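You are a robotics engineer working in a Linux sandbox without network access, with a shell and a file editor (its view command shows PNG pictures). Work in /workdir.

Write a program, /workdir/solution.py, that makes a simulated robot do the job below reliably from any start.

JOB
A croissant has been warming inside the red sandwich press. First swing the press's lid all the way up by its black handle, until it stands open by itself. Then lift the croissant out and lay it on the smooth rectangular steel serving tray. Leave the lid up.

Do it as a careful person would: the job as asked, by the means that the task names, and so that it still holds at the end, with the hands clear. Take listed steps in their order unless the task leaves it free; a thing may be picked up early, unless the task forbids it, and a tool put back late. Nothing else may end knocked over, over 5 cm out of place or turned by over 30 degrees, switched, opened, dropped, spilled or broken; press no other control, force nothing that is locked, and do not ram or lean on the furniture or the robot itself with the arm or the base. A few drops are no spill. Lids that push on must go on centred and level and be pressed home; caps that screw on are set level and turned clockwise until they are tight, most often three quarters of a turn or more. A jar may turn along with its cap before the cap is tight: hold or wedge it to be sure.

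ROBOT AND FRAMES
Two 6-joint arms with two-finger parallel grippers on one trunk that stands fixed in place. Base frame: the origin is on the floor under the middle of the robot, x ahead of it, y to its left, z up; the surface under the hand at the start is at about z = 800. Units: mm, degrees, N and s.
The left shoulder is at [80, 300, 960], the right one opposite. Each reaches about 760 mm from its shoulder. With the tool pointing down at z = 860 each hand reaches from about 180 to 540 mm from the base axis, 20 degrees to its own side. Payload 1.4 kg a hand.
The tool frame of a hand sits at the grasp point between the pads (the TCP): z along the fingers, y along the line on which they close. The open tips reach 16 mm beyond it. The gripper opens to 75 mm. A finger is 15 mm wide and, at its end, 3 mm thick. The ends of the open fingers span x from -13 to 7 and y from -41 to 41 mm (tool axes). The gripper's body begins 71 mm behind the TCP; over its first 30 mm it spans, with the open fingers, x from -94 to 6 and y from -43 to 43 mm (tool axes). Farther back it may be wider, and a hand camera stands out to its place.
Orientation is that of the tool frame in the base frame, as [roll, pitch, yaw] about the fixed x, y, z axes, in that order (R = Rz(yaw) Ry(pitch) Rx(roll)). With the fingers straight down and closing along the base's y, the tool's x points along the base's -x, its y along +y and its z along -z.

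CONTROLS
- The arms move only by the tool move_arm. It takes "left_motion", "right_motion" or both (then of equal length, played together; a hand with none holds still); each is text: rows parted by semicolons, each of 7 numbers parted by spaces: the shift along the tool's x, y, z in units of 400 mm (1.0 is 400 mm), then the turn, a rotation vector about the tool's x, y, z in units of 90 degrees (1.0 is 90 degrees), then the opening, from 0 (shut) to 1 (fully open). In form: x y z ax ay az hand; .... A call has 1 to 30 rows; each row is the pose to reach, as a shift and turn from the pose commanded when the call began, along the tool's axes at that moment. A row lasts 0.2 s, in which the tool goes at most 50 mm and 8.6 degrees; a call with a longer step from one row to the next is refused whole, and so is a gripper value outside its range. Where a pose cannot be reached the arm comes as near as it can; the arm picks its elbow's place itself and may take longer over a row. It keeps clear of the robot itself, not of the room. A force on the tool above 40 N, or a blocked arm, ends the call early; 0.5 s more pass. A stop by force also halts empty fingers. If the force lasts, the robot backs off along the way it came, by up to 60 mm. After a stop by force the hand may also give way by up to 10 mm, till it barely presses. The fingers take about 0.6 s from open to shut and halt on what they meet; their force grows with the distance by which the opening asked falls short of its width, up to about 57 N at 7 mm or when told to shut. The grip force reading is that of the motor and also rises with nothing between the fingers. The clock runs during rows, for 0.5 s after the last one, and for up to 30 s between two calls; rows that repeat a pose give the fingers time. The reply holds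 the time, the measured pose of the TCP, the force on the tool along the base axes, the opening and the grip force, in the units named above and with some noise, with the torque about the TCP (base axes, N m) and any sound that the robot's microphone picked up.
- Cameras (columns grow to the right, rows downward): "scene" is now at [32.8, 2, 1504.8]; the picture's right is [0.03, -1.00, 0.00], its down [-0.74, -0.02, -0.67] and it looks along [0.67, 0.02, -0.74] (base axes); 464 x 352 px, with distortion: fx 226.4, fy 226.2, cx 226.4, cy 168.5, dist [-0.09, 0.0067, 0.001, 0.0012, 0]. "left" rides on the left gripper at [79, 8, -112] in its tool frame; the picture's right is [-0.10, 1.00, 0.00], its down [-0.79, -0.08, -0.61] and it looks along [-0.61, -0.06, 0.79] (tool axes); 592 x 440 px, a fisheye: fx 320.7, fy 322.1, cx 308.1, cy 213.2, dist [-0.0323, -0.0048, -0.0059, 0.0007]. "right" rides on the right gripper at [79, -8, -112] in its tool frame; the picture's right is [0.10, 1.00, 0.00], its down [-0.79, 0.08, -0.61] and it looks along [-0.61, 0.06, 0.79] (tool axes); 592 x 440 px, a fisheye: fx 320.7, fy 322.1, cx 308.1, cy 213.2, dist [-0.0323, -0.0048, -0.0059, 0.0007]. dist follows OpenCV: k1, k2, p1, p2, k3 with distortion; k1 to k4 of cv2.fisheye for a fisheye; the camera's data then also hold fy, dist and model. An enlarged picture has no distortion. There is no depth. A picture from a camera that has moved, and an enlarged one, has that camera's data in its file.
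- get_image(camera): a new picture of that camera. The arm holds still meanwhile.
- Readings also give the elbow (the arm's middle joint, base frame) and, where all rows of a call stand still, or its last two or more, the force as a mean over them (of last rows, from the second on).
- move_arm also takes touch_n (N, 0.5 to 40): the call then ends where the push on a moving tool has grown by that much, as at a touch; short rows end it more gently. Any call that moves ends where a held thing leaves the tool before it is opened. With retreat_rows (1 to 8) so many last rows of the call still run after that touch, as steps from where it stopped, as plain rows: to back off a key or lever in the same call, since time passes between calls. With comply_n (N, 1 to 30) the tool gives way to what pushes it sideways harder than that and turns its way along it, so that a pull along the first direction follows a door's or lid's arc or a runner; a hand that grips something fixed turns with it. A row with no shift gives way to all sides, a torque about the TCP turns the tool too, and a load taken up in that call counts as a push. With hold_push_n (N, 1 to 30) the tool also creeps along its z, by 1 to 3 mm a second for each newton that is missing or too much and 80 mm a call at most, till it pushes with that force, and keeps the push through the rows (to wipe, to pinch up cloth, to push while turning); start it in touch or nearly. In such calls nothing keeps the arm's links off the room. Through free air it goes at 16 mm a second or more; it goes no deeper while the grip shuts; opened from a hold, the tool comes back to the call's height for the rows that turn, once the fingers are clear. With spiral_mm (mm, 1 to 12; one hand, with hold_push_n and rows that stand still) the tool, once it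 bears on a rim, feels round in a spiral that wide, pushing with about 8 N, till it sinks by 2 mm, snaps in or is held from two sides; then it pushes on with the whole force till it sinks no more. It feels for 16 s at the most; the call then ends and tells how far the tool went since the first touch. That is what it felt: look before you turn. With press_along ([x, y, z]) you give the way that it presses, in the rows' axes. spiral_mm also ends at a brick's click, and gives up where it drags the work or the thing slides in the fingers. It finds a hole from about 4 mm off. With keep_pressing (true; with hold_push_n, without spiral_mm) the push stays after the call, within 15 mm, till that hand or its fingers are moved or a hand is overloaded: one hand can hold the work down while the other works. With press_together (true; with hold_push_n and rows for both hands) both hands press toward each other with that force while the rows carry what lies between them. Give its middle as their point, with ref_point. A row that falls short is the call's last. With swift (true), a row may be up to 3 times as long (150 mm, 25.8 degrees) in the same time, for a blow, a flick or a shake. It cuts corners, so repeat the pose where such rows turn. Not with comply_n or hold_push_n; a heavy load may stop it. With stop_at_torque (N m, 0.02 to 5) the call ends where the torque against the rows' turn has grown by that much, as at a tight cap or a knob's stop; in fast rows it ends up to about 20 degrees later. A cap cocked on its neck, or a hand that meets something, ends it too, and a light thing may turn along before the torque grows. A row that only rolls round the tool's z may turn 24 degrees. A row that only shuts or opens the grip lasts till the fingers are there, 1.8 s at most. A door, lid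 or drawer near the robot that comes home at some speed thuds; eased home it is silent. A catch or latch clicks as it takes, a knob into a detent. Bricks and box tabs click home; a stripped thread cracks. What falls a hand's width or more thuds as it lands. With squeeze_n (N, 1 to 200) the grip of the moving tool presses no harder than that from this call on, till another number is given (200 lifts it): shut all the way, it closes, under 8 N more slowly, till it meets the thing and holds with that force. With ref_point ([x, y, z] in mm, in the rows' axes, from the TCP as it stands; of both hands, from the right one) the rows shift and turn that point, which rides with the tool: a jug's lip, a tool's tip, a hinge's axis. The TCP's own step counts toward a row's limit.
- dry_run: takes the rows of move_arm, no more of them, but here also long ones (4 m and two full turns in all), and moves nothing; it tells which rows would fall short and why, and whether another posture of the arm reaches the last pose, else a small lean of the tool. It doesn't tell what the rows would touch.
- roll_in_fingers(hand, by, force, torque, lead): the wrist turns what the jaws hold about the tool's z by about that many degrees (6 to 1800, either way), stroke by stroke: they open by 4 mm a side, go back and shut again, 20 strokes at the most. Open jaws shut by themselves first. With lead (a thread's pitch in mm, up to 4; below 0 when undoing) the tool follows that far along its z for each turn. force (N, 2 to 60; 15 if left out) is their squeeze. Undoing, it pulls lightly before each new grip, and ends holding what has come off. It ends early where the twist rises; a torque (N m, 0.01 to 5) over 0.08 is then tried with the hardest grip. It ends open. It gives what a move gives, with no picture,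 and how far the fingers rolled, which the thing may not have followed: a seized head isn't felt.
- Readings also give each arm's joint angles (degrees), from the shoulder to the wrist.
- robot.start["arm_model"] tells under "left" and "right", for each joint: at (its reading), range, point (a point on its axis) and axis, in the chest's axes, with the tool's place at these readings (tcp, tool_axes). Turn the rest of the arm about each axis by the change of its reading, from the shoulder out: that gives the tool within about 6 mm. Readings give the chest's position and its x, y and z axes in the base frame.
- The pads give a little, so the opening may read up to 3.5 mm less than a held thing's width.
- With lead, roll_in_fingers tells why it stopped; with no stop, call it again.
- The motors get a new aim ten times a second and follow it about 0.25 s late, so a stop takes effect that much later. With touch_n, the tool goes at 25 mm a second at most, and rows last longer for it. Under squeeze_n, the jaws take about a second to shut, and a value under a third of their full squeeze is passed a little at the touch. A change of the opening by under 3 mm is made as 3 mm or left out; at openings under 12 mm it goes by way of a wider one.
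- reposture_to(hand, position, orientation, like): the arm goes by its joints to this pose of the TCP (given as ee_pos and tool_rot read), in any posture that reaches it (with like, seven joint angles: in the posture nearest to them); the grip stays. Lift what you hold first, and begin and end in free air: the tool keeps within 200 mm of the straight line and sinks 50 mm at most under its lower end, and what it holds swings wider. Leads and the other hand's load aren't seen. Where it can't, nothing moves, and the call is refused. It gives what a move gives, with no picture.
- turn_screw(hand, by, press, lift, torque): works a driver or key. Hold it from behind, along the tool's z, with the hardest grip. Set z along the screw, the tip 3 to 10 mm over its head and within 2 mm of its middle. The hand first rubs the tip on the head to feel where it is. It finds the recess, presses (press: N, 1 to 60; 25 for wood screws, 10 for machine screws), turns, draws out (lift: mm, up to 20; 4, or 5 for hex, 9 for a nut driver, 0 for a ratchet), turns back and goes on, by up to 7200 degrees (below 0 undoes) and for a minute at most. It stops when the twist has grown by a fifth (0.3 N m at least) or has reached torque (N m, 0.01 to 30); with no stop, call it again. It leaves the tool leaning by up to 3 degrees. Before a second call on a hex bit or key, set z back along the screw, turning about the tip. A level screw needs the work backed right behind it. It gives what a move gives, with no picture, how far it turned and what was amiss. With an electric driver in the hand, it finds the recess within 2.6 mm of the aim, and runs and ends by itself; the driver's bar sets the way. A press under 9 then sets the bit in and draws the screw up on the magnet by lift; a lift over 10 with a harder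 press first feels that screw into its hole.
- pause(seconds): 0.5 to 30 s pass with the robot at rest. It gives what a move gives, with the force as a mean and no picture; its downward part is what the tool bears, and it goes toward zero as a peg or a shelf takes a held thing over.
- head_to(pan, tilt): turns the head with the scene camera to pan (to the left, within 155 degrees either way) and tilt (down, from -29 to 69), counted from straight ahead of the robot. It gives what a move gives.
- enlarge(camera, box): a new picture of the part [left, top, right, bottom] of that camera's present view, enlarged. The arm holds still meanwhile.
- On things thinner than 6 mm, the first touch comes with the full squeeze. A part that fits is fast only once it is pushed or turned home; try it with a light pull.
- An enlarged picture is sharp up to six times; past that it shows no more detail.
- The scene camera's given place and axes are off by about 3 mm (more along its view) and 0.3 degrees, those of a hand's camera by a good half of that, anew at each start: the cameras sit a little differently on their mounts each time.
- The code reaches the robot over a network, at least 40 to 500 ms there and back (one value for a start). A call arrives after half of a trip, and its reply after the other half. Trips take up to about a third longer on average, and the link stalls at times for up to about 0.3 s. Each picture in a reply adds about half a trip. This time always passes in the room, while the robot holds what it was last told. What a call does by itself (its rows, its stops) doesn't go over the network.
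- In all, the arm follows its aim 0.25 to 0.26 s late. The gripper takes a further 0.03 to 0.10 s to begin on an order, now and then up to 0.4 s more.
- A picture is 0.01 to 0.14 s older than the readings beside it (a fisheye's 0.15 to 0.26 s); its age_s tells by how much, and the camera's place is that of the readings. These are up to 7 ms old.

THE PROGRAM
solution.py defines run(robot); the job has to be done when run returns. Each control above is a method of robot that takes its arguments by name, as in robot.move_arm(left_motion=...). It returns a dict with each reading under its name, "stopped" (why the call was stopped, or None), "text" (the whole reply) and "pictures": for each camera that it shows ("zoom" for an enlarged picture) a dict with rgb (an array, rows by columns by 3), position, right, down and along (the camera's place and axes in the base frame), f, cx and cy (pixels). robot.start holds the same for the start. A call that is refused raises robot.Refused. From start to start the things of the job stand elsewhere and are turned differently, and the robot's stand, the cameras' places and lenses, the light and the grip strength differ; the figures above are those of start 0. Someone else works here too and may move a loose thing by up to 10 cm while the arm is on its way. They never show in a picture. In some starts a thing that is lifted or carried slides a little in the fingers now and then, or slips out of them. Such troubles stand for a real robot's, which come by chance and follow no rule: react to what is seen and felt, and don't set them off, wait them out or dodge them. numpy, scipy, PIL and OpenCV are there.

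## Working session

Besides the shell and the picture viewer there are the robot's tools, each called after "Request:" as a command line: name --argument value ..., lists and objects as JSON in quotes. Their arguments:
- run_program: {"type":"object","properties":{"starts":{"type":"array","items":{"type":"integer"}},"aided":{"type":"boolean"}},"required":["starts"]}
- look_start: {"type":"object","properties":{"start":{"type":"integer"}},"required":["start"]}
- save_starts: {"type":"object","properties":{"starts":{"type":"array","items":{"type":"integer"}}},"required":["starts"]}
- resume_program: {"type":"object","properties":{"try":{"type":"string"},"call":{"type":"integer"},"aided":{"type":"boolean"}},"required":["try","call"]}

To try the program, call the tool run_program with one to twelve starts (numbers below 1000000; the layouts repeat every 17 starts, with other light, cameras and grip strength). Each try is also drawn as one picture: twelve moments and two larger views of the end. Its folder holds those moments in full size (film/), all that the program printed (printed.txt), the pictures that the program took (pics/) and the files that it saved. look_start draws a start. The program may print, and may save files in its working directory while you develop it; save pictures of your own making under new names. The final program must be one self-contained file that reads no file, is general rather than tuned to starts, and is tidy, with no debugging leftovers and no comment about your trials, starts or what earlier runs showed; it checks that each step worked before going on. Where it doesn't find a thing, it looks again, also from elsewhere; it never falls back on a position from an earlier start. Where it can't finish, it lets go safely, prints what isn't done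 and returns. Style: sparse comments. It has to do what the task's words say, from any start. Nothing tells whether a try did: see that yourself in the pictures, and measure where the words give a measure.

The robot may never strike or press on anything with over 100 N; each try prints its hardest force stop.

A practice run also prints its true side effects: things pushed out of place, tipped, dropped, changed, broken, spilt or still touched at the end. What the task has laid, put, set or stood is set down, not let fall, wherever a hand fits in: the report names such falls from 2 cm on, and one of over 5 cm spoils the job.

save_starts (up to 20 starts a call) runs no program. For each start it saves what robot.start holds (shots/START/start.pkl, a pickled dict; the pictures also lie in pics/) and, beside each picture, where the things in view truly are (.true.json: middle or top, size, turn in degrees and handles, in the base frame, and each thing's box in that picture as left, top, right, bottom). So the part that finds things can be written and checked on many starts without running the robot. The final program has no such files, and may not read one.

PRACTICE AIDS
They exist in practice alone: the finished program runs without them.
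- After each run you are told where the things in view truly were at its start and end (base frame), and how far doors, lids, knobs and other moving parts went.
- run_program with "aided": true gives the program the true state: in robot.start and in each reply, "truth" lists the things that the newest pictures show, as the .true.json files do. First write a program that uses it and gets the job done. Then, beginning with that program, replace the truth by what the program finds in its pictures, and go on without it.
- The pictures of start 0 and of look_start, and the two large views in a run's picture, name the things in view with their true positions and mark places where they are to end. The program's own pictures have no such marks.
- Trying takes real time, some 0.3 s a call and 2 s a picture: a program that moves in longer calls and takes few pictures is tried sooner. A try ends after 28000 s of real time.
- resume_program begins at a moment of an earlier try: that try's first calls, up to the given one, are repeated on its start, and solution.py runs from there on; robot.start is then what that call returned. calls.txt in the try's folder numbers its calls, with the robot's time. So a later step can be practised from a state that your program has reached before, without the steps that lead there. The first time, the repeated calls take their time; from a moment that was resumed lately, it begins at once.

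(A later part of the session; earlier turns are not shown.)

View /workdir/dev/m0.png

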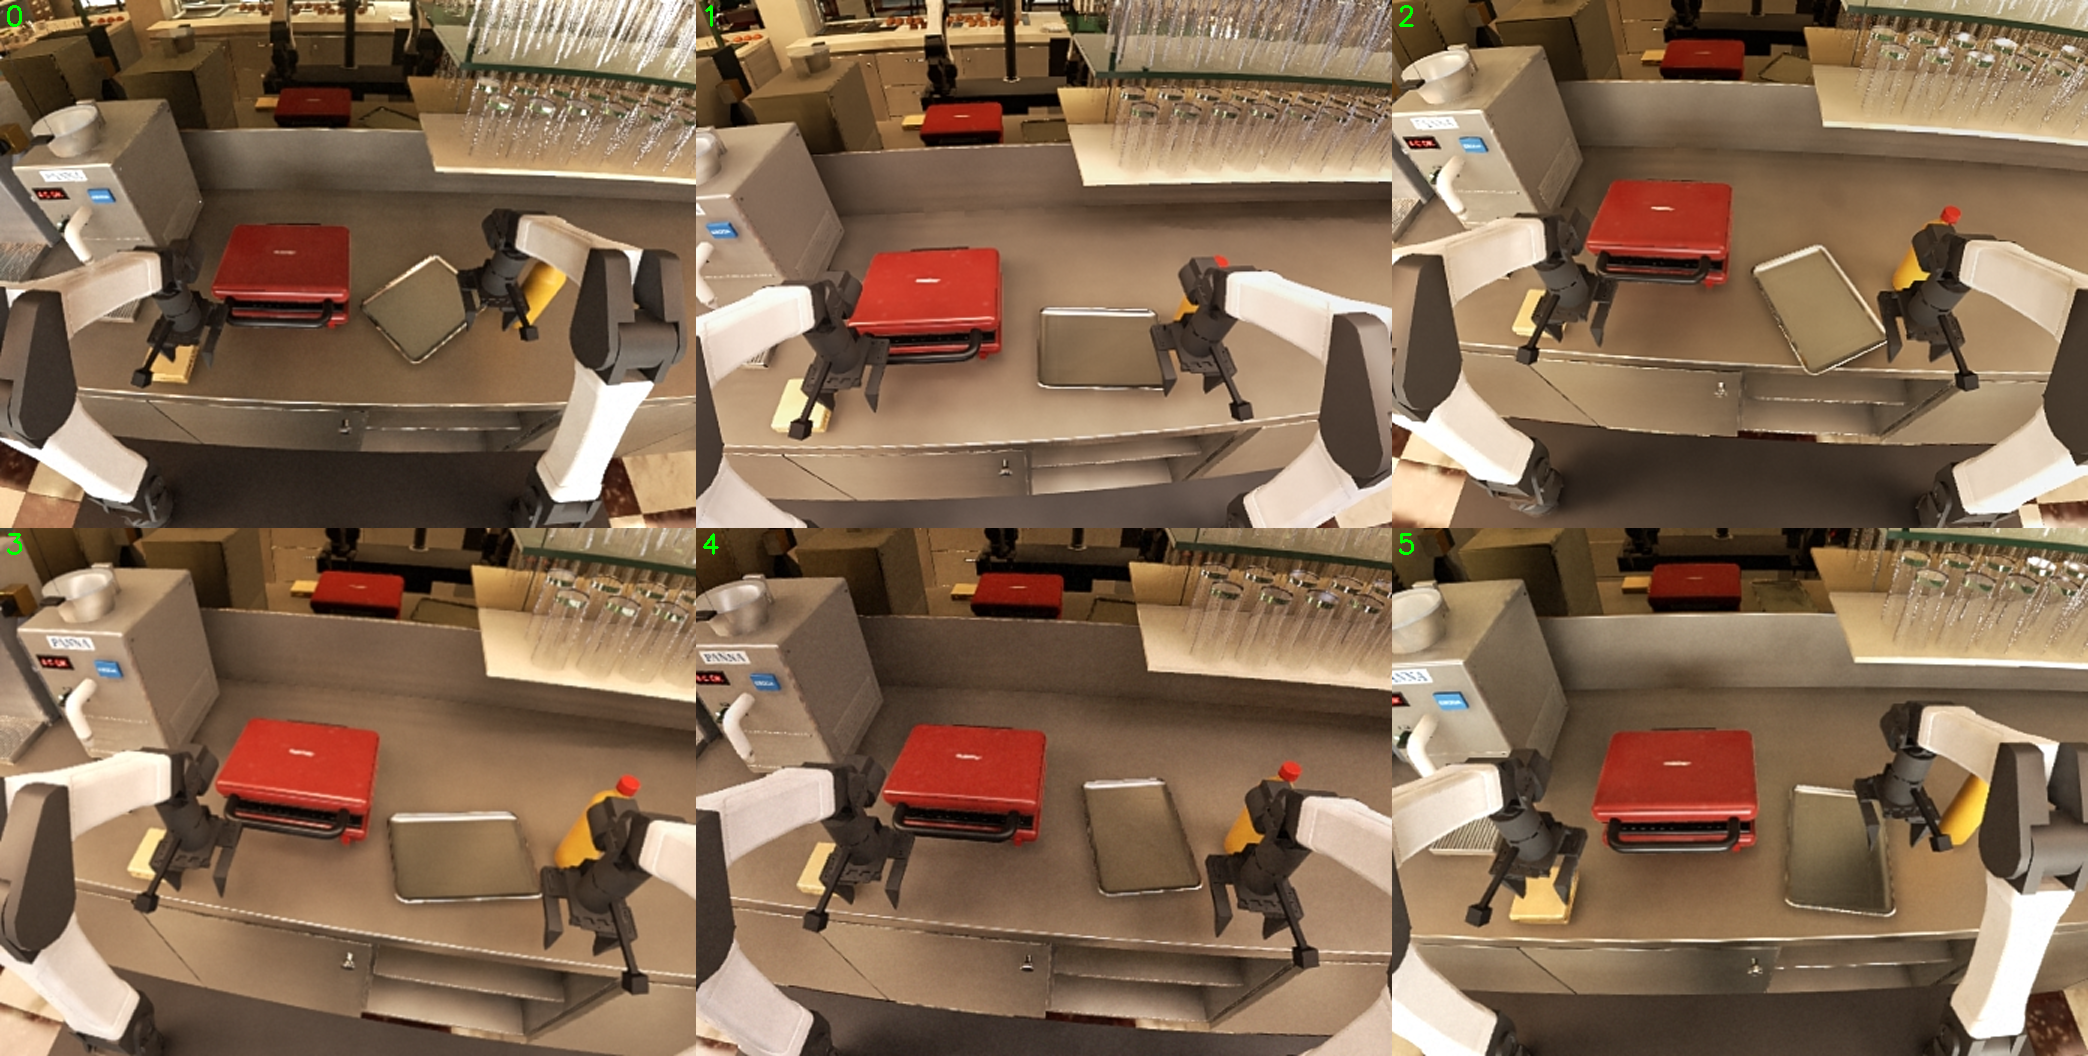

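View /workdir/dev/m1.png

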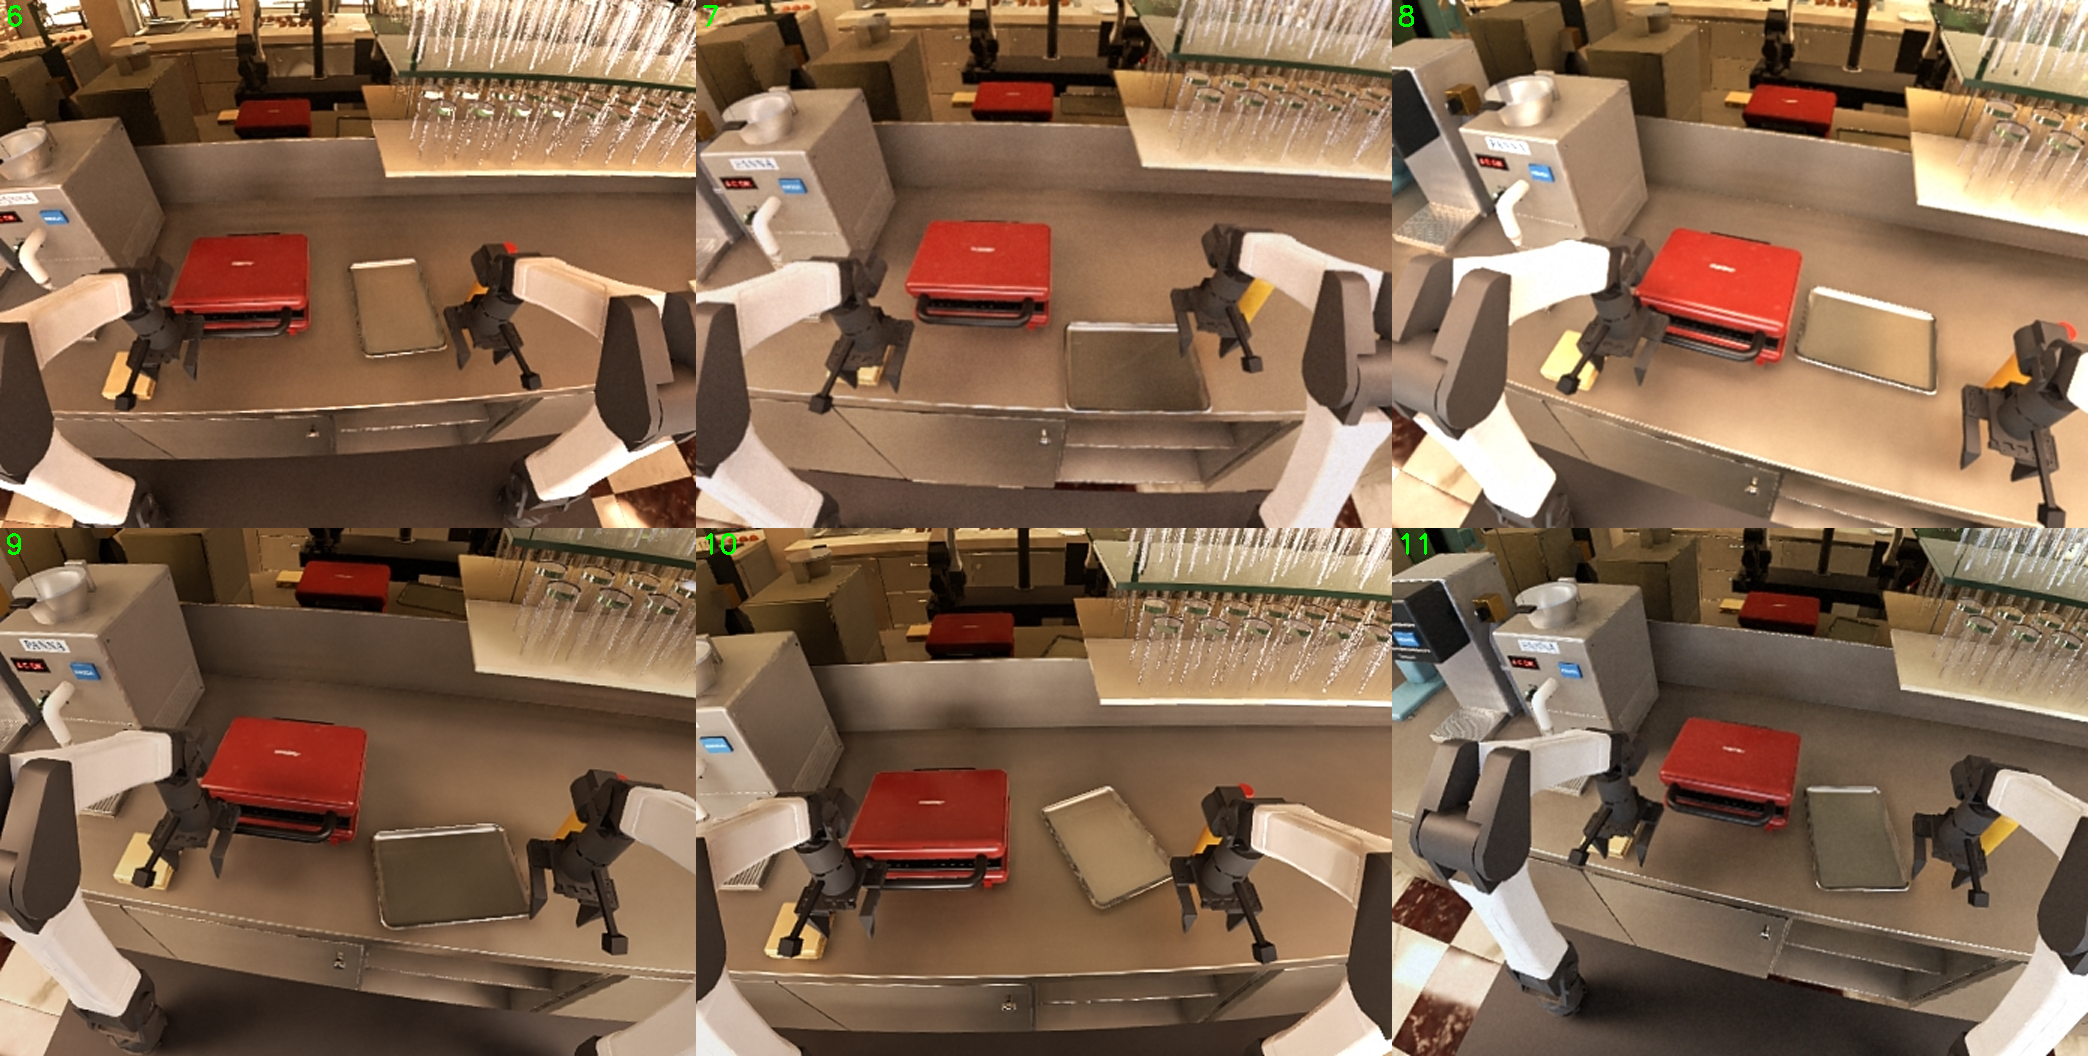

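View /workdir/dev/m2.png

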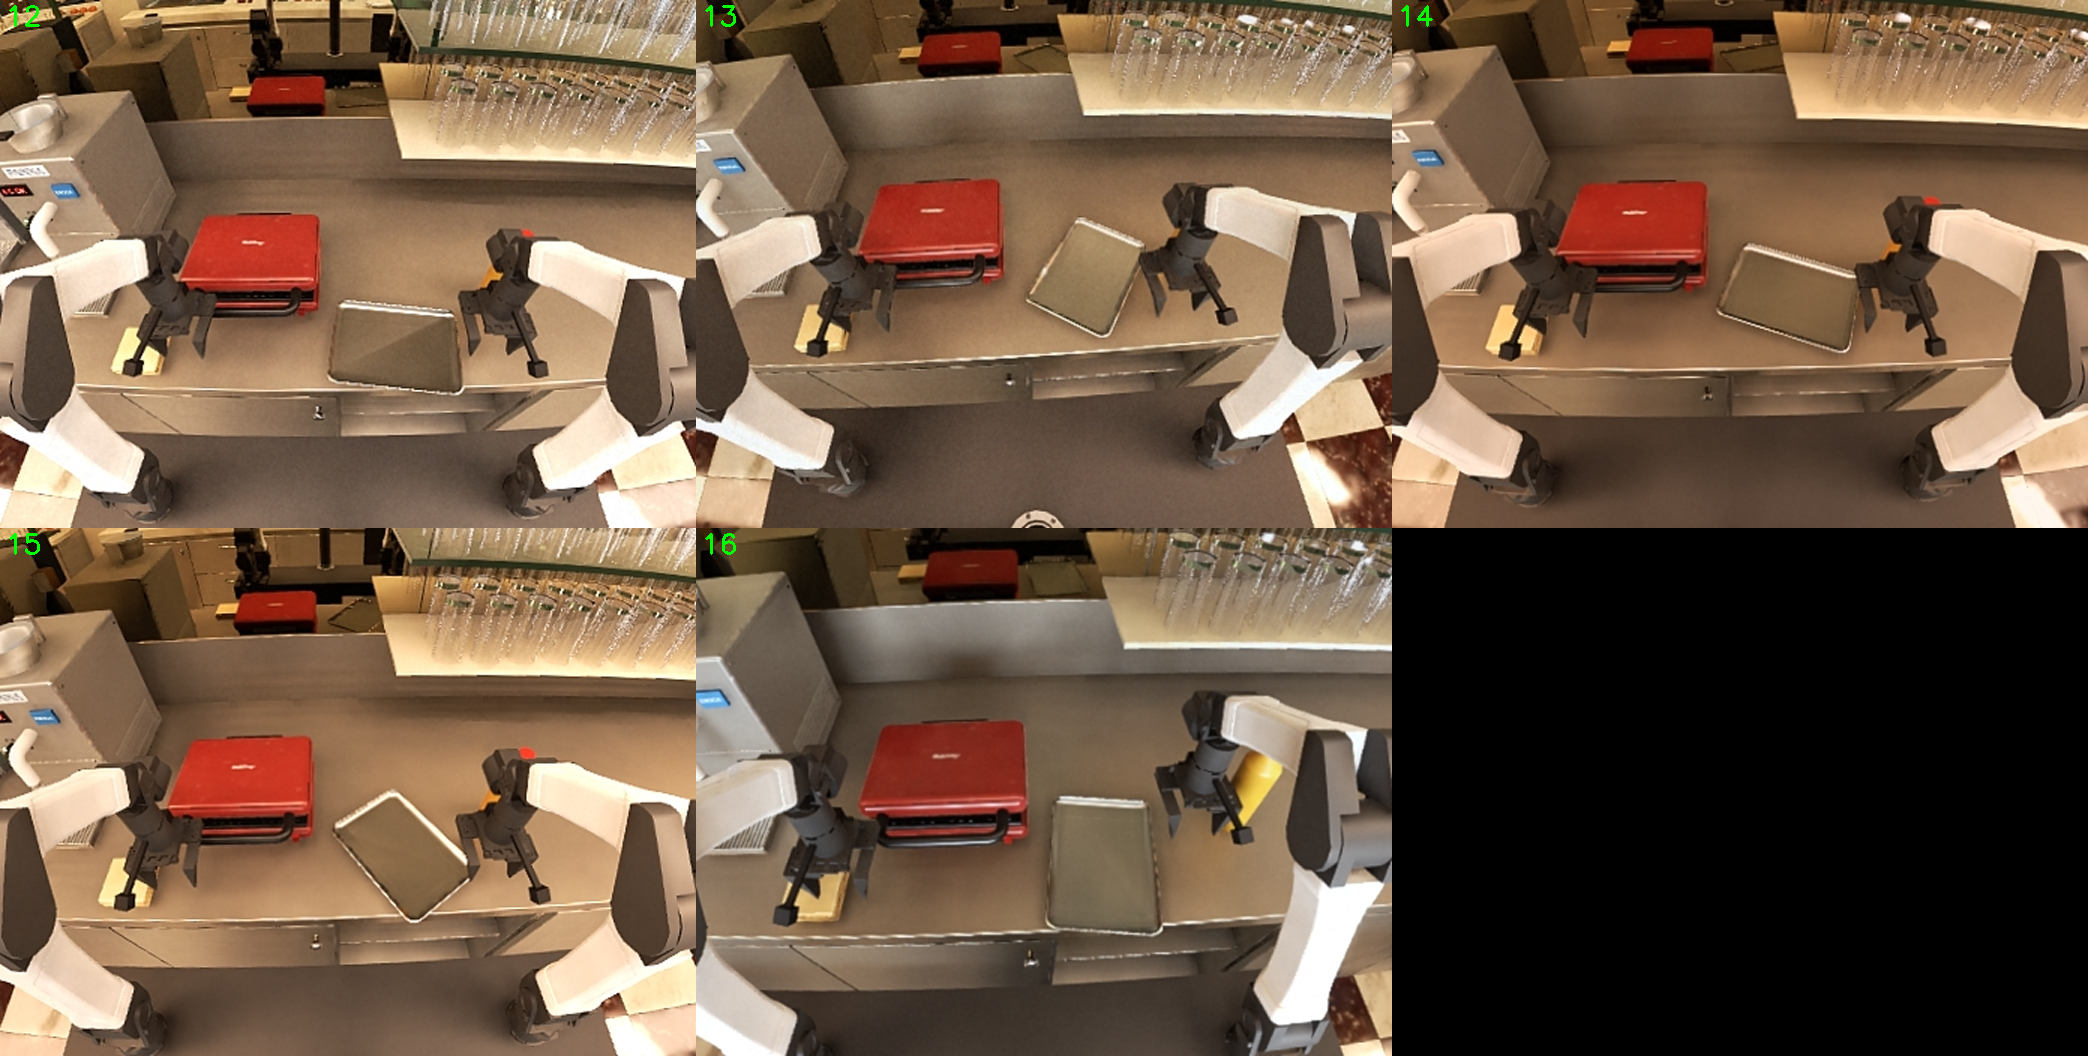

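```bash
cd /workdir; cat > dev/tr.py <<'E'
import json,pickle,glob
for i in range(17):
    s=pickle.load(open(f'shots/{i}/start.pkl','rb'))
    T={}
    for c in ['scene','left','right']:
        for t in json.load(open(f'shots/{i}/pics/000_{c}.true.json'))['things']: T.setdefault(t['name'],t)
    print('==',i,s['left_ee_pos'],s['right_ee_pos'],s['head pan, tilt'],s['pictures']['scene']['position'],s['chest position'])
    for n,t in T.items():
        if n in('cream key','power switch of the cream whipper','sandwich press switch'): continue
        print('   ',n,{k:v for k,v in t.items() if k in('centre','handles','axis','pivot','now','size','yaw','shut_open','top_z')})
E
python3 dev/tr.py
```

```text
== 0 [306.3, 299.7, 885.2] [397.6, -299.5, 884.6] [1.5, 48.0] [  32.8    2.  1504.8] [-0.1, -0.1, 960.1]
    sandwich press plate {'centre': [545.0, 140.0, 903.0], 'handles': [[384.0, 140.0, 908.0]], 'axis': [0.0, 1.0, 0.0], 'pivot': [683.0, 140.0, 871.0], 'now': 4.3, 'shut_open': [0.0, 100.0]}
    serving tray {'centre': [503.0, -198.0, 807.0], 'size': [200.0, 280.0, 14.0], 'yaw': -142.0}
    ham and cheese sandwich {'centre': [340.0, 380.0, 815.0], 'top_z': 831.0}
    syrup bottle {'centre': [470.0, -420.0, 920.0], 'size': [66.0, 66.0, 240.0], 'yaw': -180.0}
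    sandwich press {'centre': [566.0, 140.0, 834.0], 'size': [300.0, 263.0, 67.0], 'yaw': -90.0}
    highball {'centre': [742.0, -320.0, 1145.0], 'size': [66.0, 66.0, 140.0], 'yaw': -105.0}
== 1 [306.6, 300.2, 885.0] [305.0, -297.9, 884.4] [-3.2, 44.5] [  35.7   -4.5 1509.8] [-0.0, -0.1, 960.1]
    sandwich press plate {'centre': [545.0, 190.0, 903.0], 'handles': [[384.0, 190.0, 908.0]], 'axis': [0.0, 1.0, 0.0], 'pivot': [683.0, 190.0, 871.0], 'now': 4.3, 'shut_open': [0.0, 100.0]}
    wholemeal croissant {'centre': [517.0, 190.0, 869.0], 'top_z': 881.0}
    serving tray {'centre': [448.0, -176.0, 807.0], 'size': [200.0, 280.0, 14.0], 'yaw': 175.0}
    ham and cheese sandwich {'centre': [340.0, 430.0, 815.0], 'top_z': 831.0}
    syrup bottle {'centre': [470.0, -370.0, 920.0], 'size': [66.0, 66.0, 240.0], 'yaw': -180.0}
    sandwich press {'centre': [566.0, 190.0, 834.0], 'size': [300.0, 263.0, 67.0], 'yaw': -90.0}
== 2 [306.5, 302.5, 884.8] [306.1, -301.2, 884.0] [3.4, 51.2] [  29.8    4.4 1500.6] [0.0, 0.1, 959.9]
    sandwich press plate {'centre': [595.0, 190.0, 903.0], 'handles': [[434.0, 190.0, 908.0]], 'axis': [0.0, 1.0, 0.0], 'pivot': [733.0, 190.0, 871.0], 'now': 4.3, 'shut_open': [0.0, 100.0]}
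    wholemeal croissant {'centre': [567.0, 190.0, 869.0], 'top_z': 881.0}
    serving tray {'centre': [455.0, -155.0, 807.0], 'size': [200.0, 280.0, 14.0], 'yaw': 116.0}
    ham and cheese sandwich {'centre': [390.0, 430.0, 815.0], 'top_z': 831.0}
    syrup bottle {'centre': [520.0, -370.0, 920.0], 'size': [66.0, 66.0, 240.0], 'yaw': -180.0}
    sandwich press {'centre': [616.0, 190.0, 834.0], 'size': [300.0, 263.0, 67.0], 'yaw': -90.0}
== 3 [306.1, 302.1, 884.4] [305.4, -302.4, 883.9] [9.8, 47.7] [  31.9   13.5 1505.2] [-0.2, -0.1, 960.1]
    sandwich press plate {'centre': [595.0, 190.0, 903.0], 'handles': [[434.0, 190.0, 908.0]], 'axis': [0.0, 1.0, 0.0], 'pivot': [733.0, 190.0, 871.0], 'now': 4.3, 'shut_open': [0.0, 100.0]}
    wholemeal croissant {'centre': [567.0, 190.0, 869.0], 'top_z': 881.0}
    serving tray {'centre': [497.0, -148.0, 807.0], 'size': [200.0, 280.0, 14.0], 'yaw': -169.0}
    ham and cheese sandwich {'centre': [390.0, 430.0, 815.0], 'top_z': 831.0}
    syrup bottle {'centre': [520.0, -370.0, 920.0], 'size': [66.0, 66.0, 240.0], 'yaw': -180.0}
    sandwich press {'centre': [616.0, 190.0, 834.0], 'size': [300.0, 263.0, 67.0], 'yaw': -90.0}
== 4 [306.1, 299.6, 885.2] [306.6, -297.6, 884.3] [5.3, 48.4] [  32.2    7.2 1504.4] [0.1, 0.1, 960.1]
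    sandwich press plate {'centre': [595.0, 190.0, 903.0], 'handles': [[434.0, 190.0, 908.0]], 'axis': [0.0, 1.0, 0.0], 'pivot': [733.0, 190.0, 871.0], 'now': 4.3, 'shut_open': [0.0, 100.0]}
    wholemeal croissant {'centre': [567.0, 190.0, 869.0], 'top_z': 881.0}
    serving tray {'centre': [539.0, -157.0, 807.0], 'size': [200.0, 280.0, 14.0], 'yaw': -81.0}
    ham and cheese sandwich {'centre': [390.0, 430.0, 815.0], 'top_z': 831.0}
    syrup bottle {'centre': [520.0, -370.0, 920.0], 'size': [66.0, 66.0, 240.0], 'yaw': -180.0}
    sandwich press {'centre': [616.0, 190.0, 834.0], 'size': [300.0, 263.0, 67.0], 'yaw': -90.0}
== 5 [306.5, 300.6, 885.1] [398.9, -299.7, 884.9] [-0.9, 50.4] [ 3.0600e+01 -1.3000e+00  1.5016e+03] [0.1, 0.1, 959.9]
    sandwich press plate {'centre': [545.0, 90.0, 903.0], 'handles': [[384.0, 90.0, 908.0]], 'axis': [0.0, 1.0, 0.0], 'pivot': [683.0, 90.0, 871.0], 'now': 4.3, 'shut_open': [0.0, 100.0]}
    serving tray {'centre': [442.0, -222.0, 807.0], 'size': [200.0, 280.0, 14.0], 'yaw': -99.0}
    ham and cheese sandwich {'centre': [340.0, 330.0, 815.0], 'top_z': 831.0}
    syrup bottle {'centre': [470.0, -470.0, 920.0], 'size': [66.0, 66.0, 240.0], 'yaw': -180.0}
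    sandwich press {'centre': [566.0, 90.0, 834.0], 'size': [300.0, 263.0, 67.0], 'yaw': -90.0}
    highball {'centre': [742.0, -370.0, 1145.0], 'size': [66.0, 66.0, 140.0], 'yaw': -105.0}
== 6 [305.2, 302.6, 885.3] [304.5, -301.2, 883.9] [-3.1, 46.8] [  33.7   -4.3 1506.4] [0.1, -0.0, 960.2]
    sandwich press plate {'centre': [545.0, 190.0, 903.0], 'handles': [[384.0, 190.0, 908.0]], 'axis': [0.0, 1.0, 0.0], 'pivot': [683.0, 190.0, 871.0], 'now': 4.3, 'shut_open': [0.0, 100.0]}
    wholemeal croissant {'centre': [517.0, 190.0, 869.0], 'top_z': 881.0}
    serving tray {'centre': [507.0, -168.0, 807.0], 'size': [200.0, 280.0, 14.0], 'yaw': 94.0}
    ham and cheese sandwich {'centre': [340.0, 430.0, 815.0], 'top_z': 831.0}
    syrup bottle {'centre': [470.0, -370.0, 920.0], 'size': [66.0, 66.0, 240.0], 'yaw': -180.0}
    sandwich press {'centre': [566.0, 190.0, 834.0], 'size': [300.0, 263.0, 67.0], 'yaw': -90.0}
== 7 [305.8, 298.2, 884.9] [396.1, -299.5, 884.6] [2.0, 45.9] [  34.6    2.8 1507.8] [0.1, -0.0, 960.0]
    sandwich press plate {'centre': [595.0, 140.0, 903.0], 'handles': [[434.0, 140.0, 908.0]], 'axis': [0.0, 1.0, 0.0], 'pivot': [733.0, 140.0, 871.0], 'now': 4.3, 'shut_open': [0.0, 100.0]}
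    wholemeal croissant {'centre': [567.0, 140.0, 869.0], 'top_z': 881.0}
    serving tray {'centre': [405.0, -181.0, 807.0], 'size': [200.0, 280.0, 14.0], 'yaw': 1.0}
    ham and cheese sandwich {'centre': [390.0, 380.0, 815.0], 'top_z': 831.0}
    syrup bottle {'centre': [520.0, -420.0, 920.0], 'size': [66.0, 66.0, 240.0], 'yaw': -180.0}
    sandwich press {'centre': [616.0, 140.0, 834.0], 'size': [300.0, 263.0, 67.0], 'yaw': -90.0}
== 8 [305.6, 302.4, 885.7] [302.7, -302.7, 884.4] [15.8, 44.6] [  32.5   22.2 1509.7] [-0.0, 0.1, 959.8]
    sandwich press plate {'centre': [545.0, 190.0, 903.0], 'handles': [[384.0, 190.0, 908.0]], 'axis': [0.0, 1.0, 0.0], 'pivot': [683.0, 190.0, 871.0], 'now': 4.3, 'shut_open': [0.0, 100.0]}
    wholemeal croissant {'centre': [517.0, 190.0, 869.0], 'top_z': 881.0}
    serving tray {'centre': [557.0, -123.0, 807.0], 'size': [200.0, 280.0, 14.0], 'yaw': 177.0}
    ham and cheese sandwich {'centre': [340.0, 430.0, 815.0], 'top_z': 831.0}
    syrup bottle {'centre': [470.0, -370.0, 920.0], 'size': [66.0, 66.0, 240.0], 'yaw': -180.0}
    sandwich press {'centre': [566.0, 190.0, 834.0], 'size': [300.0, 263.0, 67.0], 'yaw': -90.0}
== 9 [307.6, 300.3, 885.0] [306.8, -301.4, 884.1] [8.2, 50.5] [  29.8   10.8 1501.5] [0.1, -0.1, 960.0]
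    sandwich press plate {'centre': [545.0, 190.0, 903.0], 'handles': [[384.0, 190.0, 908.0]], 'axis': [0.0, 1.0, 0.0], 'pivot': [683.0, 190.0, 871.0], 'now': 4.3, 'shut_open': [0.0, 100.0]}
    wholemeal croissant {'centre': [517.0, 190.0, 869.0], 'top_z': 881.0}
    serving tray {'centre': [403.0, -143.0, 807.0], 'size': [200.0, 280.0, 14.0], 'yaw': -167.0}
    ham and cheese sandwich {'centre': [340.0, 430.0, 815.0], 'top_z': 831.0}
    syrup bottle {'centre': [470.0, -370.0, 920.0], 'size': [66.0, 66.0, 240.0], 'yaw': -180.0}
    sandwich press {'centre': [566.0, 190.0, 834.0], 'size': [300.0, 263.0, 67.0], 'yaw': -90.0}
== 10 [307.8, 302.7, 884.3] [302.7, -302.2, 884.0] [-1.7, 45.2] [  35.1   -2.4 1508.8] [0.0, 0.1, 959.9]
    sandwich press plate {'centre': [545.0, 190.0, 903.0], 'handles': [[384.0, 190.0, 908.0]], 'axis': [0.0, 1.0, 0.0], 'pivot': [684.0, 190.0, 871.0], 'now': 4.3, 'shut_open': [0.0, 100.0]}
    wholemeal croissant {'centre': [517.0, 190.0, 869.0], 'top_z': 881.0}
    serving tray {'centre': [539.0, -169.0, 807.0], 'size': [200.0, 280.0, 14.0], 'yaw': -68.0}
    ham and cheese sandwich {'centre': [340.0, 430.0, 815.0], 'top_z': 831.0}
    syrup bottle {'centre': [470.0, -370.0, 920.0], 'size': [66.0, 66.0, 240.0], 'yaw': -180.0}
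    sandwich press {'centre': [566.0, 190.0, 834.0], 'size': [300.0, 263.0, 67.0], 'yaw': -90.0}
== 11 [308.1, 299.8, 885.3] [396.0, -302.1, 884.1] [12.9, 49.2] [  29.7   17.4 1503.2] [-0.0, 0.1, 960.0]
    sandwich press plate {'centre': [595.0, 140.0, 903.0], 'handles': [[434.0, 140.0, 908.0]], 'axis': [0.0, 1.0, 0.0], 'pivot': [733.0, 140.0, 871.0], 'now': 4.3, 'shut_open': [0.0, 100.0]}
    wholemeal croissant {'centre': [567.0, 140.0, 869.0], 'top_z': 881.0}
    serving tray {'centre': [517.0, -160.0, 807.0], 'size': [200.0, 280.0, 14.0], 'yaw': -78.0}
    ham and cheese sandwich {'centre': [390.0, 380.0, 815.0], 'top_z': 831.0}
    syrup bottle {'centre': [520.0, -420.0, 920.0], 'size': [66.0, 66.0, 240.0], 'yaw': -180.0}
    sandwich press {'centre': [616.0, 140.0, 834.0], 'size': [300.0, 263.0, 67.0], 'yaw': -90.0}
== 12 [306.8, 302.9, 884.7] [306.2, -302.7, 883.9] [-0.6, 49.7] [ 3.1300e+01 -8.0000e-01  1.5026e+03] [0.2, -0.0, 959.8]
    sandwich press plate {'centre': [545.0, 190.0, 903.0], 'handles': [[384.0, 190.0, 908.0]], 'axis': [0.0, 1.0, 0.0], 'pivot': [683.0, 190.0, 871.0], 'now': 4.3, 'shut_open': [0.0, 100.0]}
    wholemeal croissant {'centre': [517.0, 190.0, 869.0], 'top_z': 881.0}
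    serving tray {'centre': [358.0, -129.0, 807.0], 'size': [200.0, 280.0, 14.0], 'yaw': -7.0}
    ham and cheese sandwich {'centre': [340.0, 430.0, 815.0], 'top_z': 831.0}
    syrup bottle {'centre': [470.0, -370.0, 920.0], 'size': [66.0, 66.0, 240.0], 'yaw': -180.0}
    sandwich press {'centre': [566.0, 190.0, 834.0], 'size': [300.0, 263.0, 67.0], 'yaw': -90.0}
== 13 [306.0, 302.8, 884.6] [307.6, -298.1, 884.3] [-3.7, 54.6] [  26.4   -4.7 1496.1] [0.1, -0.2, 960.1]
    sandwich press plate {'centre': [545.0, 190.0, 903.0], 'handles': [[384.0, 190.0, 908.0]], 'axis': [0.0, 1.0, 0.0], 'pivot': [683.0, 190.0, 871.0], 'now': 4.3, 'shut_open': [0.0, 100.0]}
    wholemeal croissant {'centre': [517.0, 190.0, 869.0], 'top_z': 881.0}
    serving tray {'centre': [450.0, -157.0, 807.0], 'size': [200.0, 280.0, 14.0], 'yaw': 57.0}
    ham and cheese sandwich {'centre': [340.0, 430.0, 815.0], 'top_z': 831.0}
    syrup bottle {'centre': [470.0, -370.0, 920.0], 'size': [66.0, 66.0, 240.0], 'yaw': -180.0}
    sandwich press {'centre': [566.0, 190.0, 834.0], 'size': [300.0, 263.0, 67.0], 'yaw': -90.0}
== 14 [305.9, 300.4, 885.1] [305.5, -298.7, 884.5] [-1.1, 53.4] [ 2.7700e+01 -1.4000e+00  1.4976e+03] [0.0, -0.2, 959.8]
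    sandwich press plate {'centre': [545.0, 190.0, 903.0], 'handles': [[384.0, 190.0, 908.0]], 'axis': [0.0, 1.0, 0.0], 'pivot': [683.0, 190.0, 871.0], 'now': 4.3, 'shut_open': [0.0, 100.0]}
    wholemeal croissant {'centre': [517.0, 190.0, 869.0], 'top_z': 881.0}
    serving tray {'centre': [422.0, -140.0, 807.0], 'size': [200.0, 280.0, 14.0], 'yaw': 160.0}
    ham and cheese sandwich {'centre': [340.0, 430.0, 815.0], 'top_z': 831.0}
    syrup bottle {'centre': [470.0, -370.0, 920.0], 'size': [66.0, 66.0, 240.0], 'yaw': -180.0}
    sandwich press {'centre': [566.0, 190.0, 834.0], 'size': [300.0, 263.0, 67.0], 'yaw': -90.0}
== 15 [306.1, 302.3, 884.6] [304.9, -299.5, 883.7] [-2.0, 50.5] [  30.6   -2.6 1501.5] [0.1, -0.1, 960.0]
    sandwich press plate {'centre': [545.0, 190.0, 903.0], 'handles': [[384.0, 190.0, 908.0]], 'axis': [0.0, 1.0, 0.0], 'pivot': [683.0, 190.0, 871.0], 'now': 4.3, 'shut_open': [0.0, 100.0]}
    wholemeal croissant {'centre': [517.0, 190.0, 869.0], 'top_z': 881.0}
    serving tray {'centre': [406.0, -153.0, 807.0], 'size': [200.0, 280.0, 14.0], 'yaw': 124.0}
    ham and cheese sandwich {'centre': [340.0, 430.0, 815.0], 'top_z': 831.0}
    syrup bottle {'centre': [470.0, -370.0, 920.0], 'size': [66.0, 66.0, 240.0], 'yaw': -180.0}
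    sandwich press {'centre': [566.0, 190.0, 834.0], 'size': [300.0, 263.0, 67.0], 'yaw': -90.0}
== 16 [306.5, 300.3, 885.1] [397.2, -302.5, 884.1] [-2.7, 51.3] [  29.7   -3.6 1500.4] [-0.1, -0.0, 959.8]
    sandwich press plate {'centre': [545.0, 140.0, 903.0], 'handles': [[384.0, 140.0, 908.0]], 'axis': [0.0, 1.0, 0.0], 'pivot': [683.0, 140.0, 871.0], 'now': 4.3, 'shut_open': [0.0, 100.0]}
    serving tray {'centre': [389.0, -146.0, 807.0], 'size': [200.0, 280.0, 14.0], 'yaw': -97.0}
    ham and cheese sandwich {'centre': [340.0, 380.0, 815.0], 'top_z': 831.0}
    syrup bottle {'centre': [470.0, -420.0, 920.0], 'size': [66.0, 66.0, 240.0], 'yaw': -180.0}
    sandwich press {'centre': [566.0, 140.0, 834.0], 'size': [300.0, 263.0, 67.0], 'yaw': -90.0}
    highball {'centre': [742.0, -320.0, 1145.0], 'size': [66.0, 66.0, 140.0], 'yaw': -105.0}
```

```bash
cd /workdir; cat > solution.py <<'E'
import numpy as np, pickle
def run(robot):
    r=robot.enlarge(camera='scene',box=[130,135,250,225]); print(r['text']); print({k:(v if k!='rgb' else v.shape) for k,v in r['pictures']['zoom'].items()})
    r=robot.enlarge(camera='scene',box=[135,180,195,225])
    r=robot.enlarge(camera='scene',box=[185,180,245,225])
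    r=robot.enlarge(camera='scene',box=[220,150,350,250])
    r=robot.move_arm(left_motion='0 0 -0.1 0 0 0 1; 0 0 -0.2 0 0 0 1;0 0 -0.3 0 0 0 1')
    print(r['text']); print(r.keys(), r['pictures'].keys())
    r=robot.dry_run(left_motion='0 0 -0.1 0 0 0 1; -2 0 -0.2 0 0 0 1')
    print(r)
    r=robot.move_arm(left_motion='0 -0.1 0 0 0 0 1; 0 -0.2 0 0 0 0 1;0 -0.3 0 0 0 0 1;0 -0.4 0 0 0 0 1')
    print(r['text'])
    r=robot.get_image(camera='left'); print(r['text'], r.keys())
    r=robot.pause(seconds=1); print(r['text'])
    r=robot.head_to(pan=15,tilt=50); print(r['text'], r['pictures'].keys())
    r=robot.get_image(camera='scene'); print(r['text'], r.keys())
E
```

```text
(no output)
```

Request:
run_program --starts '[0]' --aided true

```text
start 0: the program ran to its end; ended at 6 s after 11 calls; force stops 0; side effects: none; picture: runs/002_start0/film.png
truly, at the start (base frame, mm): sandwich press plate middle [545.0, 140.0, 903.0], turned to 4.3 degrees (shut 0.0, open 100.0); serving tray middle [503.0, -198.0, 807.0], turned -142.0 degrees; ham and cheese sandwich middle [340.0, 380.0, 815.0]; syrup bottle middle [470.0, -420.0, 920.0], turned -180.0 degrees; sandwich press switch middle [429.0, 30.0, 828.0], turned to -7.0 degrees (shut -7.0, open 7.0); sandwich press middle [566.0, 140.0, 834.0], turned -90.0 degrees; cream key middle [565.0, 515.0, 1085.0], slid to -0.0 (shut 0.0, open 4.0); power switch of the cream whipper middle [559.0, 645.0, 1000.0], turned to 90.0 degrees (shut 0.0, open 90.0); highball middle [742.0, -320.0, 1145.0], turned -105.0 degrees
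truly, at the end (base frame, mm): sandwich press plate middle [545.0, 140.0, 903.0], turned to 4.3 degrees (shut 0.0, open 100.0); serving tray middle [503.0, -198.0, 807.0], turned -142.0 degrees; syrup bottle middle [470.0, -420.0, 920.0], turned -180.0 degrees; sandwich press switch middle [429.0, 30.0, 828.0], turned to -7.0 degrees (shut -7.0, open 7.0); ham and cheese sandwich middle [340.0, 380.0, 815.0]; sandwich press middle [566.0, 140.0, 834.0], turned -90.0 degrees; highball middle [742.0, -320.0, 1145.0], turned -105.0 degrees
truly, parts that move: sandwich press plate turns from 0 (shut) to 100 (open) degrees: 4.3 at the start, 4.3 to 4.3 on the way, 4.3 at the end; sandwich press switch turns from -7 (shut) to 7 (open) degrees: -7 at the start, -7 to -7 on the way, -7 at the end; cream key slides from 0 (shut) to 4 (open) mm: -0 at the start, -0 to -0 on the way, -0 at the end; power switch of the cream whipper turns from 0 (shut) to 90 (open) degrees: 90 at the start, 90 to 90 on the way, 90 at the end
075.0, 1215.0]}], 'pictures': {}}
time: 3.1
left_ee_pos: [304.5, 137.6, 1004.4]
left_tool_rot: [-179.6, 0.5, 179.2]
left_contact_force: [-5.0, 3.7, -3.3]
left_wrist_torque: [-0.11, 0.01, -0.08]
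left_grip_width: 75.0
left_grasp_force: 0.2
left_joint angles: [29.4, 12.7, 0.0, 84.8, 81.9, 89.9, 28.6]
left_elbow: [127.9, 262.2, 1218.2]
right_ee_pos: [397.6, -299.2, 884.6]
right_tool_rot: [-179.6, 0.2, -179.3]
right_contact_force: [0.2, -0.4, 0.1]
right_wrist_torque: [0.0, 0.0, 0.01]
right_grip_width: 75.0
right_grasp_force: 0.2
right_joint angles: [0.4, 26.7, 0.0, 93.4, 59.7, 90.4, -0.3]
right_elbow: [199.0, -299.1, 1196.0]
left joints allow a turn about the tool's z of: [150.0, -90.0]
chest position: [-0.1, -0.1, 960.1]
chest axes: [[1.0, 0.0, 0.0], [0.0, 1.0, 0.0], [0.0, 0.0, 1.0]]
head pan, tilt: [1.5, 48.0]
taken dict_keys(['stopped', 'text', 'taken', 'truth', 'pictures'])
time: 4.8
left_ee_pos: [304.5, 137.6, 1004.4]
left_tool_rot: [-179.6, 0.5, 179.1]
left_contact_force: [-3.4, 2.4, -2.4]
left_mean force: [-3.37, 2.29, -2.56]
left_wrist_torque: [-0.09, -0.03, -0.07]
left_grip_width: 75.0
left_grasp_force: 0.0
left_joint angles: [29.4, 12.7, 0.0, 84.8, 81.9, 89.9, 28.6]
left_elbow: [127.9, 262.2, 1218.2]
right_ee_pos: [397.6, -299.2, 884.6]
right_tool_rot: [-179.6, 0.2, -179.3]
right_contact_force: [0.3, 0.5, -0.1]
right_mean force: [-0.01, -0.09, -0.17]
right_wrist_torque: [0.01, 0.0, 0.02]
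right_grip_width: 75.0
right_grasp_force: 0.0
right_joint angles: [0.4, 26.7, 0.0, 93.4, 59.7, 90.4, -0.3]
right_elbow: [199.0, -299.1, 1196.0]
chest position: [-0.1, -0.1, 960.1]
chest axes: [[1.0, 0.0, 0.0], [0.0, 1.0, 0.0], [0.0, 0.0, 1.0]]
head pan, tilt: [1.5, 48.0]
time: 6.1
left_ee_pos: [304.5, 137.6, 1004.4]
left_tool_rot: [-179.6, 0.5, 179.1]
left_contact_force: [-3.6, 3.1, -2.2]
left_wrist_torque: [-0.13, -0.07, -0.03]
left_grip_width: 75.0
left_grasp_force: 0.0
left_joint angles: [29.4, 12.7, 0.0, 84.8, 81.9, 89.9, 28.6]
left_elbow: [127.9, 262.2, 1218.2]
right_ee_pos: [397.6, -299.2, 884.6]
right_tool_rot: [-179.6, 0.2, -179.3]
right_contact_force: [-0.6, -0.5, -0.3]
right_wrist_torque: [-0.01, -0.02, -0.01]
right_grip_width: 75.0
right_grasp_force: 0.0
right_joint angles: [0.4, 26.7, 0.0, 93.4, 59.7, 90.4, -0.3]
right_elbow: [199.0, -299.1, 1196.0]
chest position: [-0.1, -0.1, 960.1]
chest axes: [[1.0, 0.0, 0.0], [0.0, 1.0, 0.0], [0.0, 0.0, 1.0]]
head pan, tilt: [15.0, 50.0] dict_keys([])
taken dict_keys(['stopped', 'text', 'taken', 'truth', 'pictures'])
```

```bash
cd /workdir; ls -R runs/002_start0; cat runs/002_start0/calls.txt; cut -c1-900 runs/002_start0/printed.txt | grep -v '^right_\|^chest' | head -60; cat runs/002_start0/pics/001*.json | cut -c1-600
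```

```text
runs/002_start0:
calls.txt
film
film.png
pics
printed.txt
solution.py

runs/002_start0/film:
00_0s.png
01_0s.png
02_6s.png
03_6s.png
04_6s.png
05_6s.png
06_6s.png
07_6s.png
08_6s.png
09_6s.png
10_6s.png
11_6s.png

runs/002_start0/pics:
000_left.json
000_left.png
000_right.json
000_right.png
000_scene.json
000_scene.png
001_zoom.json
001_zoom.png
002_zoom.json
002_zoom.png
003_zoom.json
003_zoom.png
004_zoom.json
004_zoom.png
008_left.json
008_left.png
012_scene.json
012_scene.png
1 0.1 s enlarge
2 0.2 s enlarge
3 0.3 s enlarge
4 0.4 s enlarge
5 1.7 s move_arm
6 1.7 s dry_run
7 3.1 s move_arm
8 3.2 s get_image
9 4.8 s pause
10 6.1 s head_to
11 6.1 s get_image
3.79 times; it has an f, cx and cy of its own
{'position': array([  32.8,    2. , 1504.8]), 'right': array([ 0.0258, -0.9997,  0.    ]), 'down': array([-0.7431, -0.0192, -0.6689]), 'along': array([ 0.6687,  0.0173, -0.7433]), 'f': 858.4, 'cx': 374.1, 'cy': 132.4, 'age_s': 0.034, 'rgb': (354, 464, 3)}
time: 1.7
left_ee_pos: [306.5, 299.6, 1000.0]
left_tool_rot: [179.5, -0.5, 179.4]
left_contact_force: [0.0, -0.1, -3.2]
left_wrist_torque: [0.01, -0.05, 0.02]
left_grip_width: 75.0
left_grasp_force: 0.1
left_joint angles: [0.4, 4.6, 0.0, 95.3, 80.6, 90.5, -0.2]
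left_elbow: [100.9, 300.1, 1223.0]
left joints allow a turn about the tool's z of: [120.0, -120.0]
head pan, tilt: [1.5, 48.0]
dict_keys(['stopped', 'text', 'time', 'left_ee_pos', 'left_tool_rot', 'left_contact_force', 'left_wrist_torque', 'left_grip_width', 'left_grasp_force', 'left_joint angles', 'left_elbow', 'right_ee_pos', 'right_tool_rot', 'right_contact_force', 'right_wrist_torque', 'right_grip_width', 'right_grasp_force', 'right_joint angles', 'right_elbow', "left joints allow a turn about the tool's z of", 'chest position', 'chest axes', 'head pan, tilt', 'truth', 'pictures']) dict_keys([])
{'stopped': None, 'text': 'left hand would fall short: row 1, 2 (row 1: joint 4 at its end (1 is at the shoulder); short by 11.0 mm and 0.0 degrees; no clear posture reaches the last pose from here)', 'left hand would fall short': 'row 1, 2 (row 1: joint 4 at its end (1 is at the shoulder); short by 11.0 mm and 0.0 degrees; no clear posture reaches the last pose from here)', 'truth': [{'name': 'sandwich press plate', 'centre': [545.0, 140.0, 903.0], 'handles': [[384.0, 140.0, 908.0]], 'moves': 'turns', 'axis': [0.0, 1.0, 0.0], 'pivot': [683.0, 140.0, 871.0], 'now': 4.3, 'shut_open': [0.0, 100.0]}, {'name': 'serving tray', 'centre': [503.0, -198.0, 807.0], 'size': [200.0, 280.0, 14.0], 'yaw': -142.0, 'tilt': 0, 'foot_top_z': [800.0, 814.0]}, {'name': 'syrup bottle', 'centre': [470.0, -420.0, 920.0], 'size': [66.0, 66.0, 240.0], 'yaw': -180.0, 'tilt': 0, 'foot_top_z': [800.0, 1040.0]}, {'n
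time: 3.1
left_ee_pos: [304.5, 137.6, 1004.4]
left_tool_rot: [-179.6, 0.5, 179.2]
left_contact_force: [-5.0, 3.7, -3.3]
left_wrist_torque: [-0.11, 0.01, -0.08]
left_grip_width: 75.0
left_grasp_force: 0.2
left_joint angles: [29.4, 12.7, 0.0, 84.8, 81.9, 89.9, 28.6]
left_elbow: [127.9, 262.2, 1218.2]
left joints allow a turn about the tool's z of: [150.0, -90.0]
head pan, tilt: [1.5, 48.0]
taken dict_keys(['stopped', 'text', 'taken', 'truth', 'pictures'])
time: 4.8
left_ee_pos: [304.5, 137.6, 1004.4]
left_tool_rot: [-179.6, 0.5, 179.1]
left_contact_force: [-3.4, 2.4, -2.4]
left_mean force: [-3.37, 2.29, -2.56]
left_wrist_torque: [-0.09, -0.03, -0.07]
left_grip_width: 75.0
left_grasp_force: 0.0
left_joint angles: [29.4, 12.7, 0.0, 84.8, 81.9, 89.9, 28.6]
left_elbow: [127.9, 262.2, 1218.2]
head pan, tilt: [1.5, 48.0]
time: 6.1
left_ee_pos: [304.5, 137.6, 1004.4]
left_tool_rot: [-179.6, 0.5, 179.1]
left_contact_force: [-3.6, 3.1, -2.2]
left_wrist_torque: [-0.13, -0.07, -0.03]
left_grip_width: 75.0
left_grasp_force: 0.0
left_joint angles: [29.4, 12.7, 0.0, 84.8, 81.9, 89.9, 28.6]
left_elbow: [127.9, 262.2, 1218.2]
head pan, tilt: [15.0, 50.0] dict_keys([])
taken dict_keys(['stopped', 'text', 'taken', 'truth', 'pictures'])
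{"position": [32.8, 2.0, 1504.8], "right": [0.0258, -0.9997, 0.0], "down": [-0.7431, -0.0192, -0.6689], "along": [0.6687, 0.0173, -0.7433], "f": 858.4, "cx": 374.1, "cy": 132.4, "age_s": 0.034}
```

```bash
cd /workdir; cat > dev/mm.py <<'E'
import sys,cv2,numpy as np
out=sys.argv[1]; cols=int(sys.argv[2]); W=int(sys.argv[3]); fs=sys.argv[4:]
ims=[]
for f in fs:
    im=cv2.imread(f); s=W/im.shape[1]
    im=cv2.resize(im,(W,int(im.shape[0]*s)),interpolation=cv2.INTER_AREA if s<1 else cv2.INTER_CUBIC)
    cv2.putText(im,'/'.join(f.split('/')[-3:]).replace('/pics','').replace('.png',''),(3,14),0,0.45,(0,255,0),1)
    ims.append(im)
H=max(i.shape[0] for i in ims)
ims=[np.pad(i,((0,H-i.shape[0]),(0,0),(0,0))) for i in ims]
while len(ims)%cols: ims.append(np.zeros_like(ims[0]))
cv2.imwrite(out,np.vstack([np.hstack(ims[k:k+cols]) for k in range(0,len(ims),cols)]))
E
python3 dev/mm.py dev/a.png 3 600 runs/002_start0/pics/00[1-4]_zoom.png runs/002_start0/pics/008_left.png runs/002_start0/pics/012_scene.png
```

```text
(no output)
```

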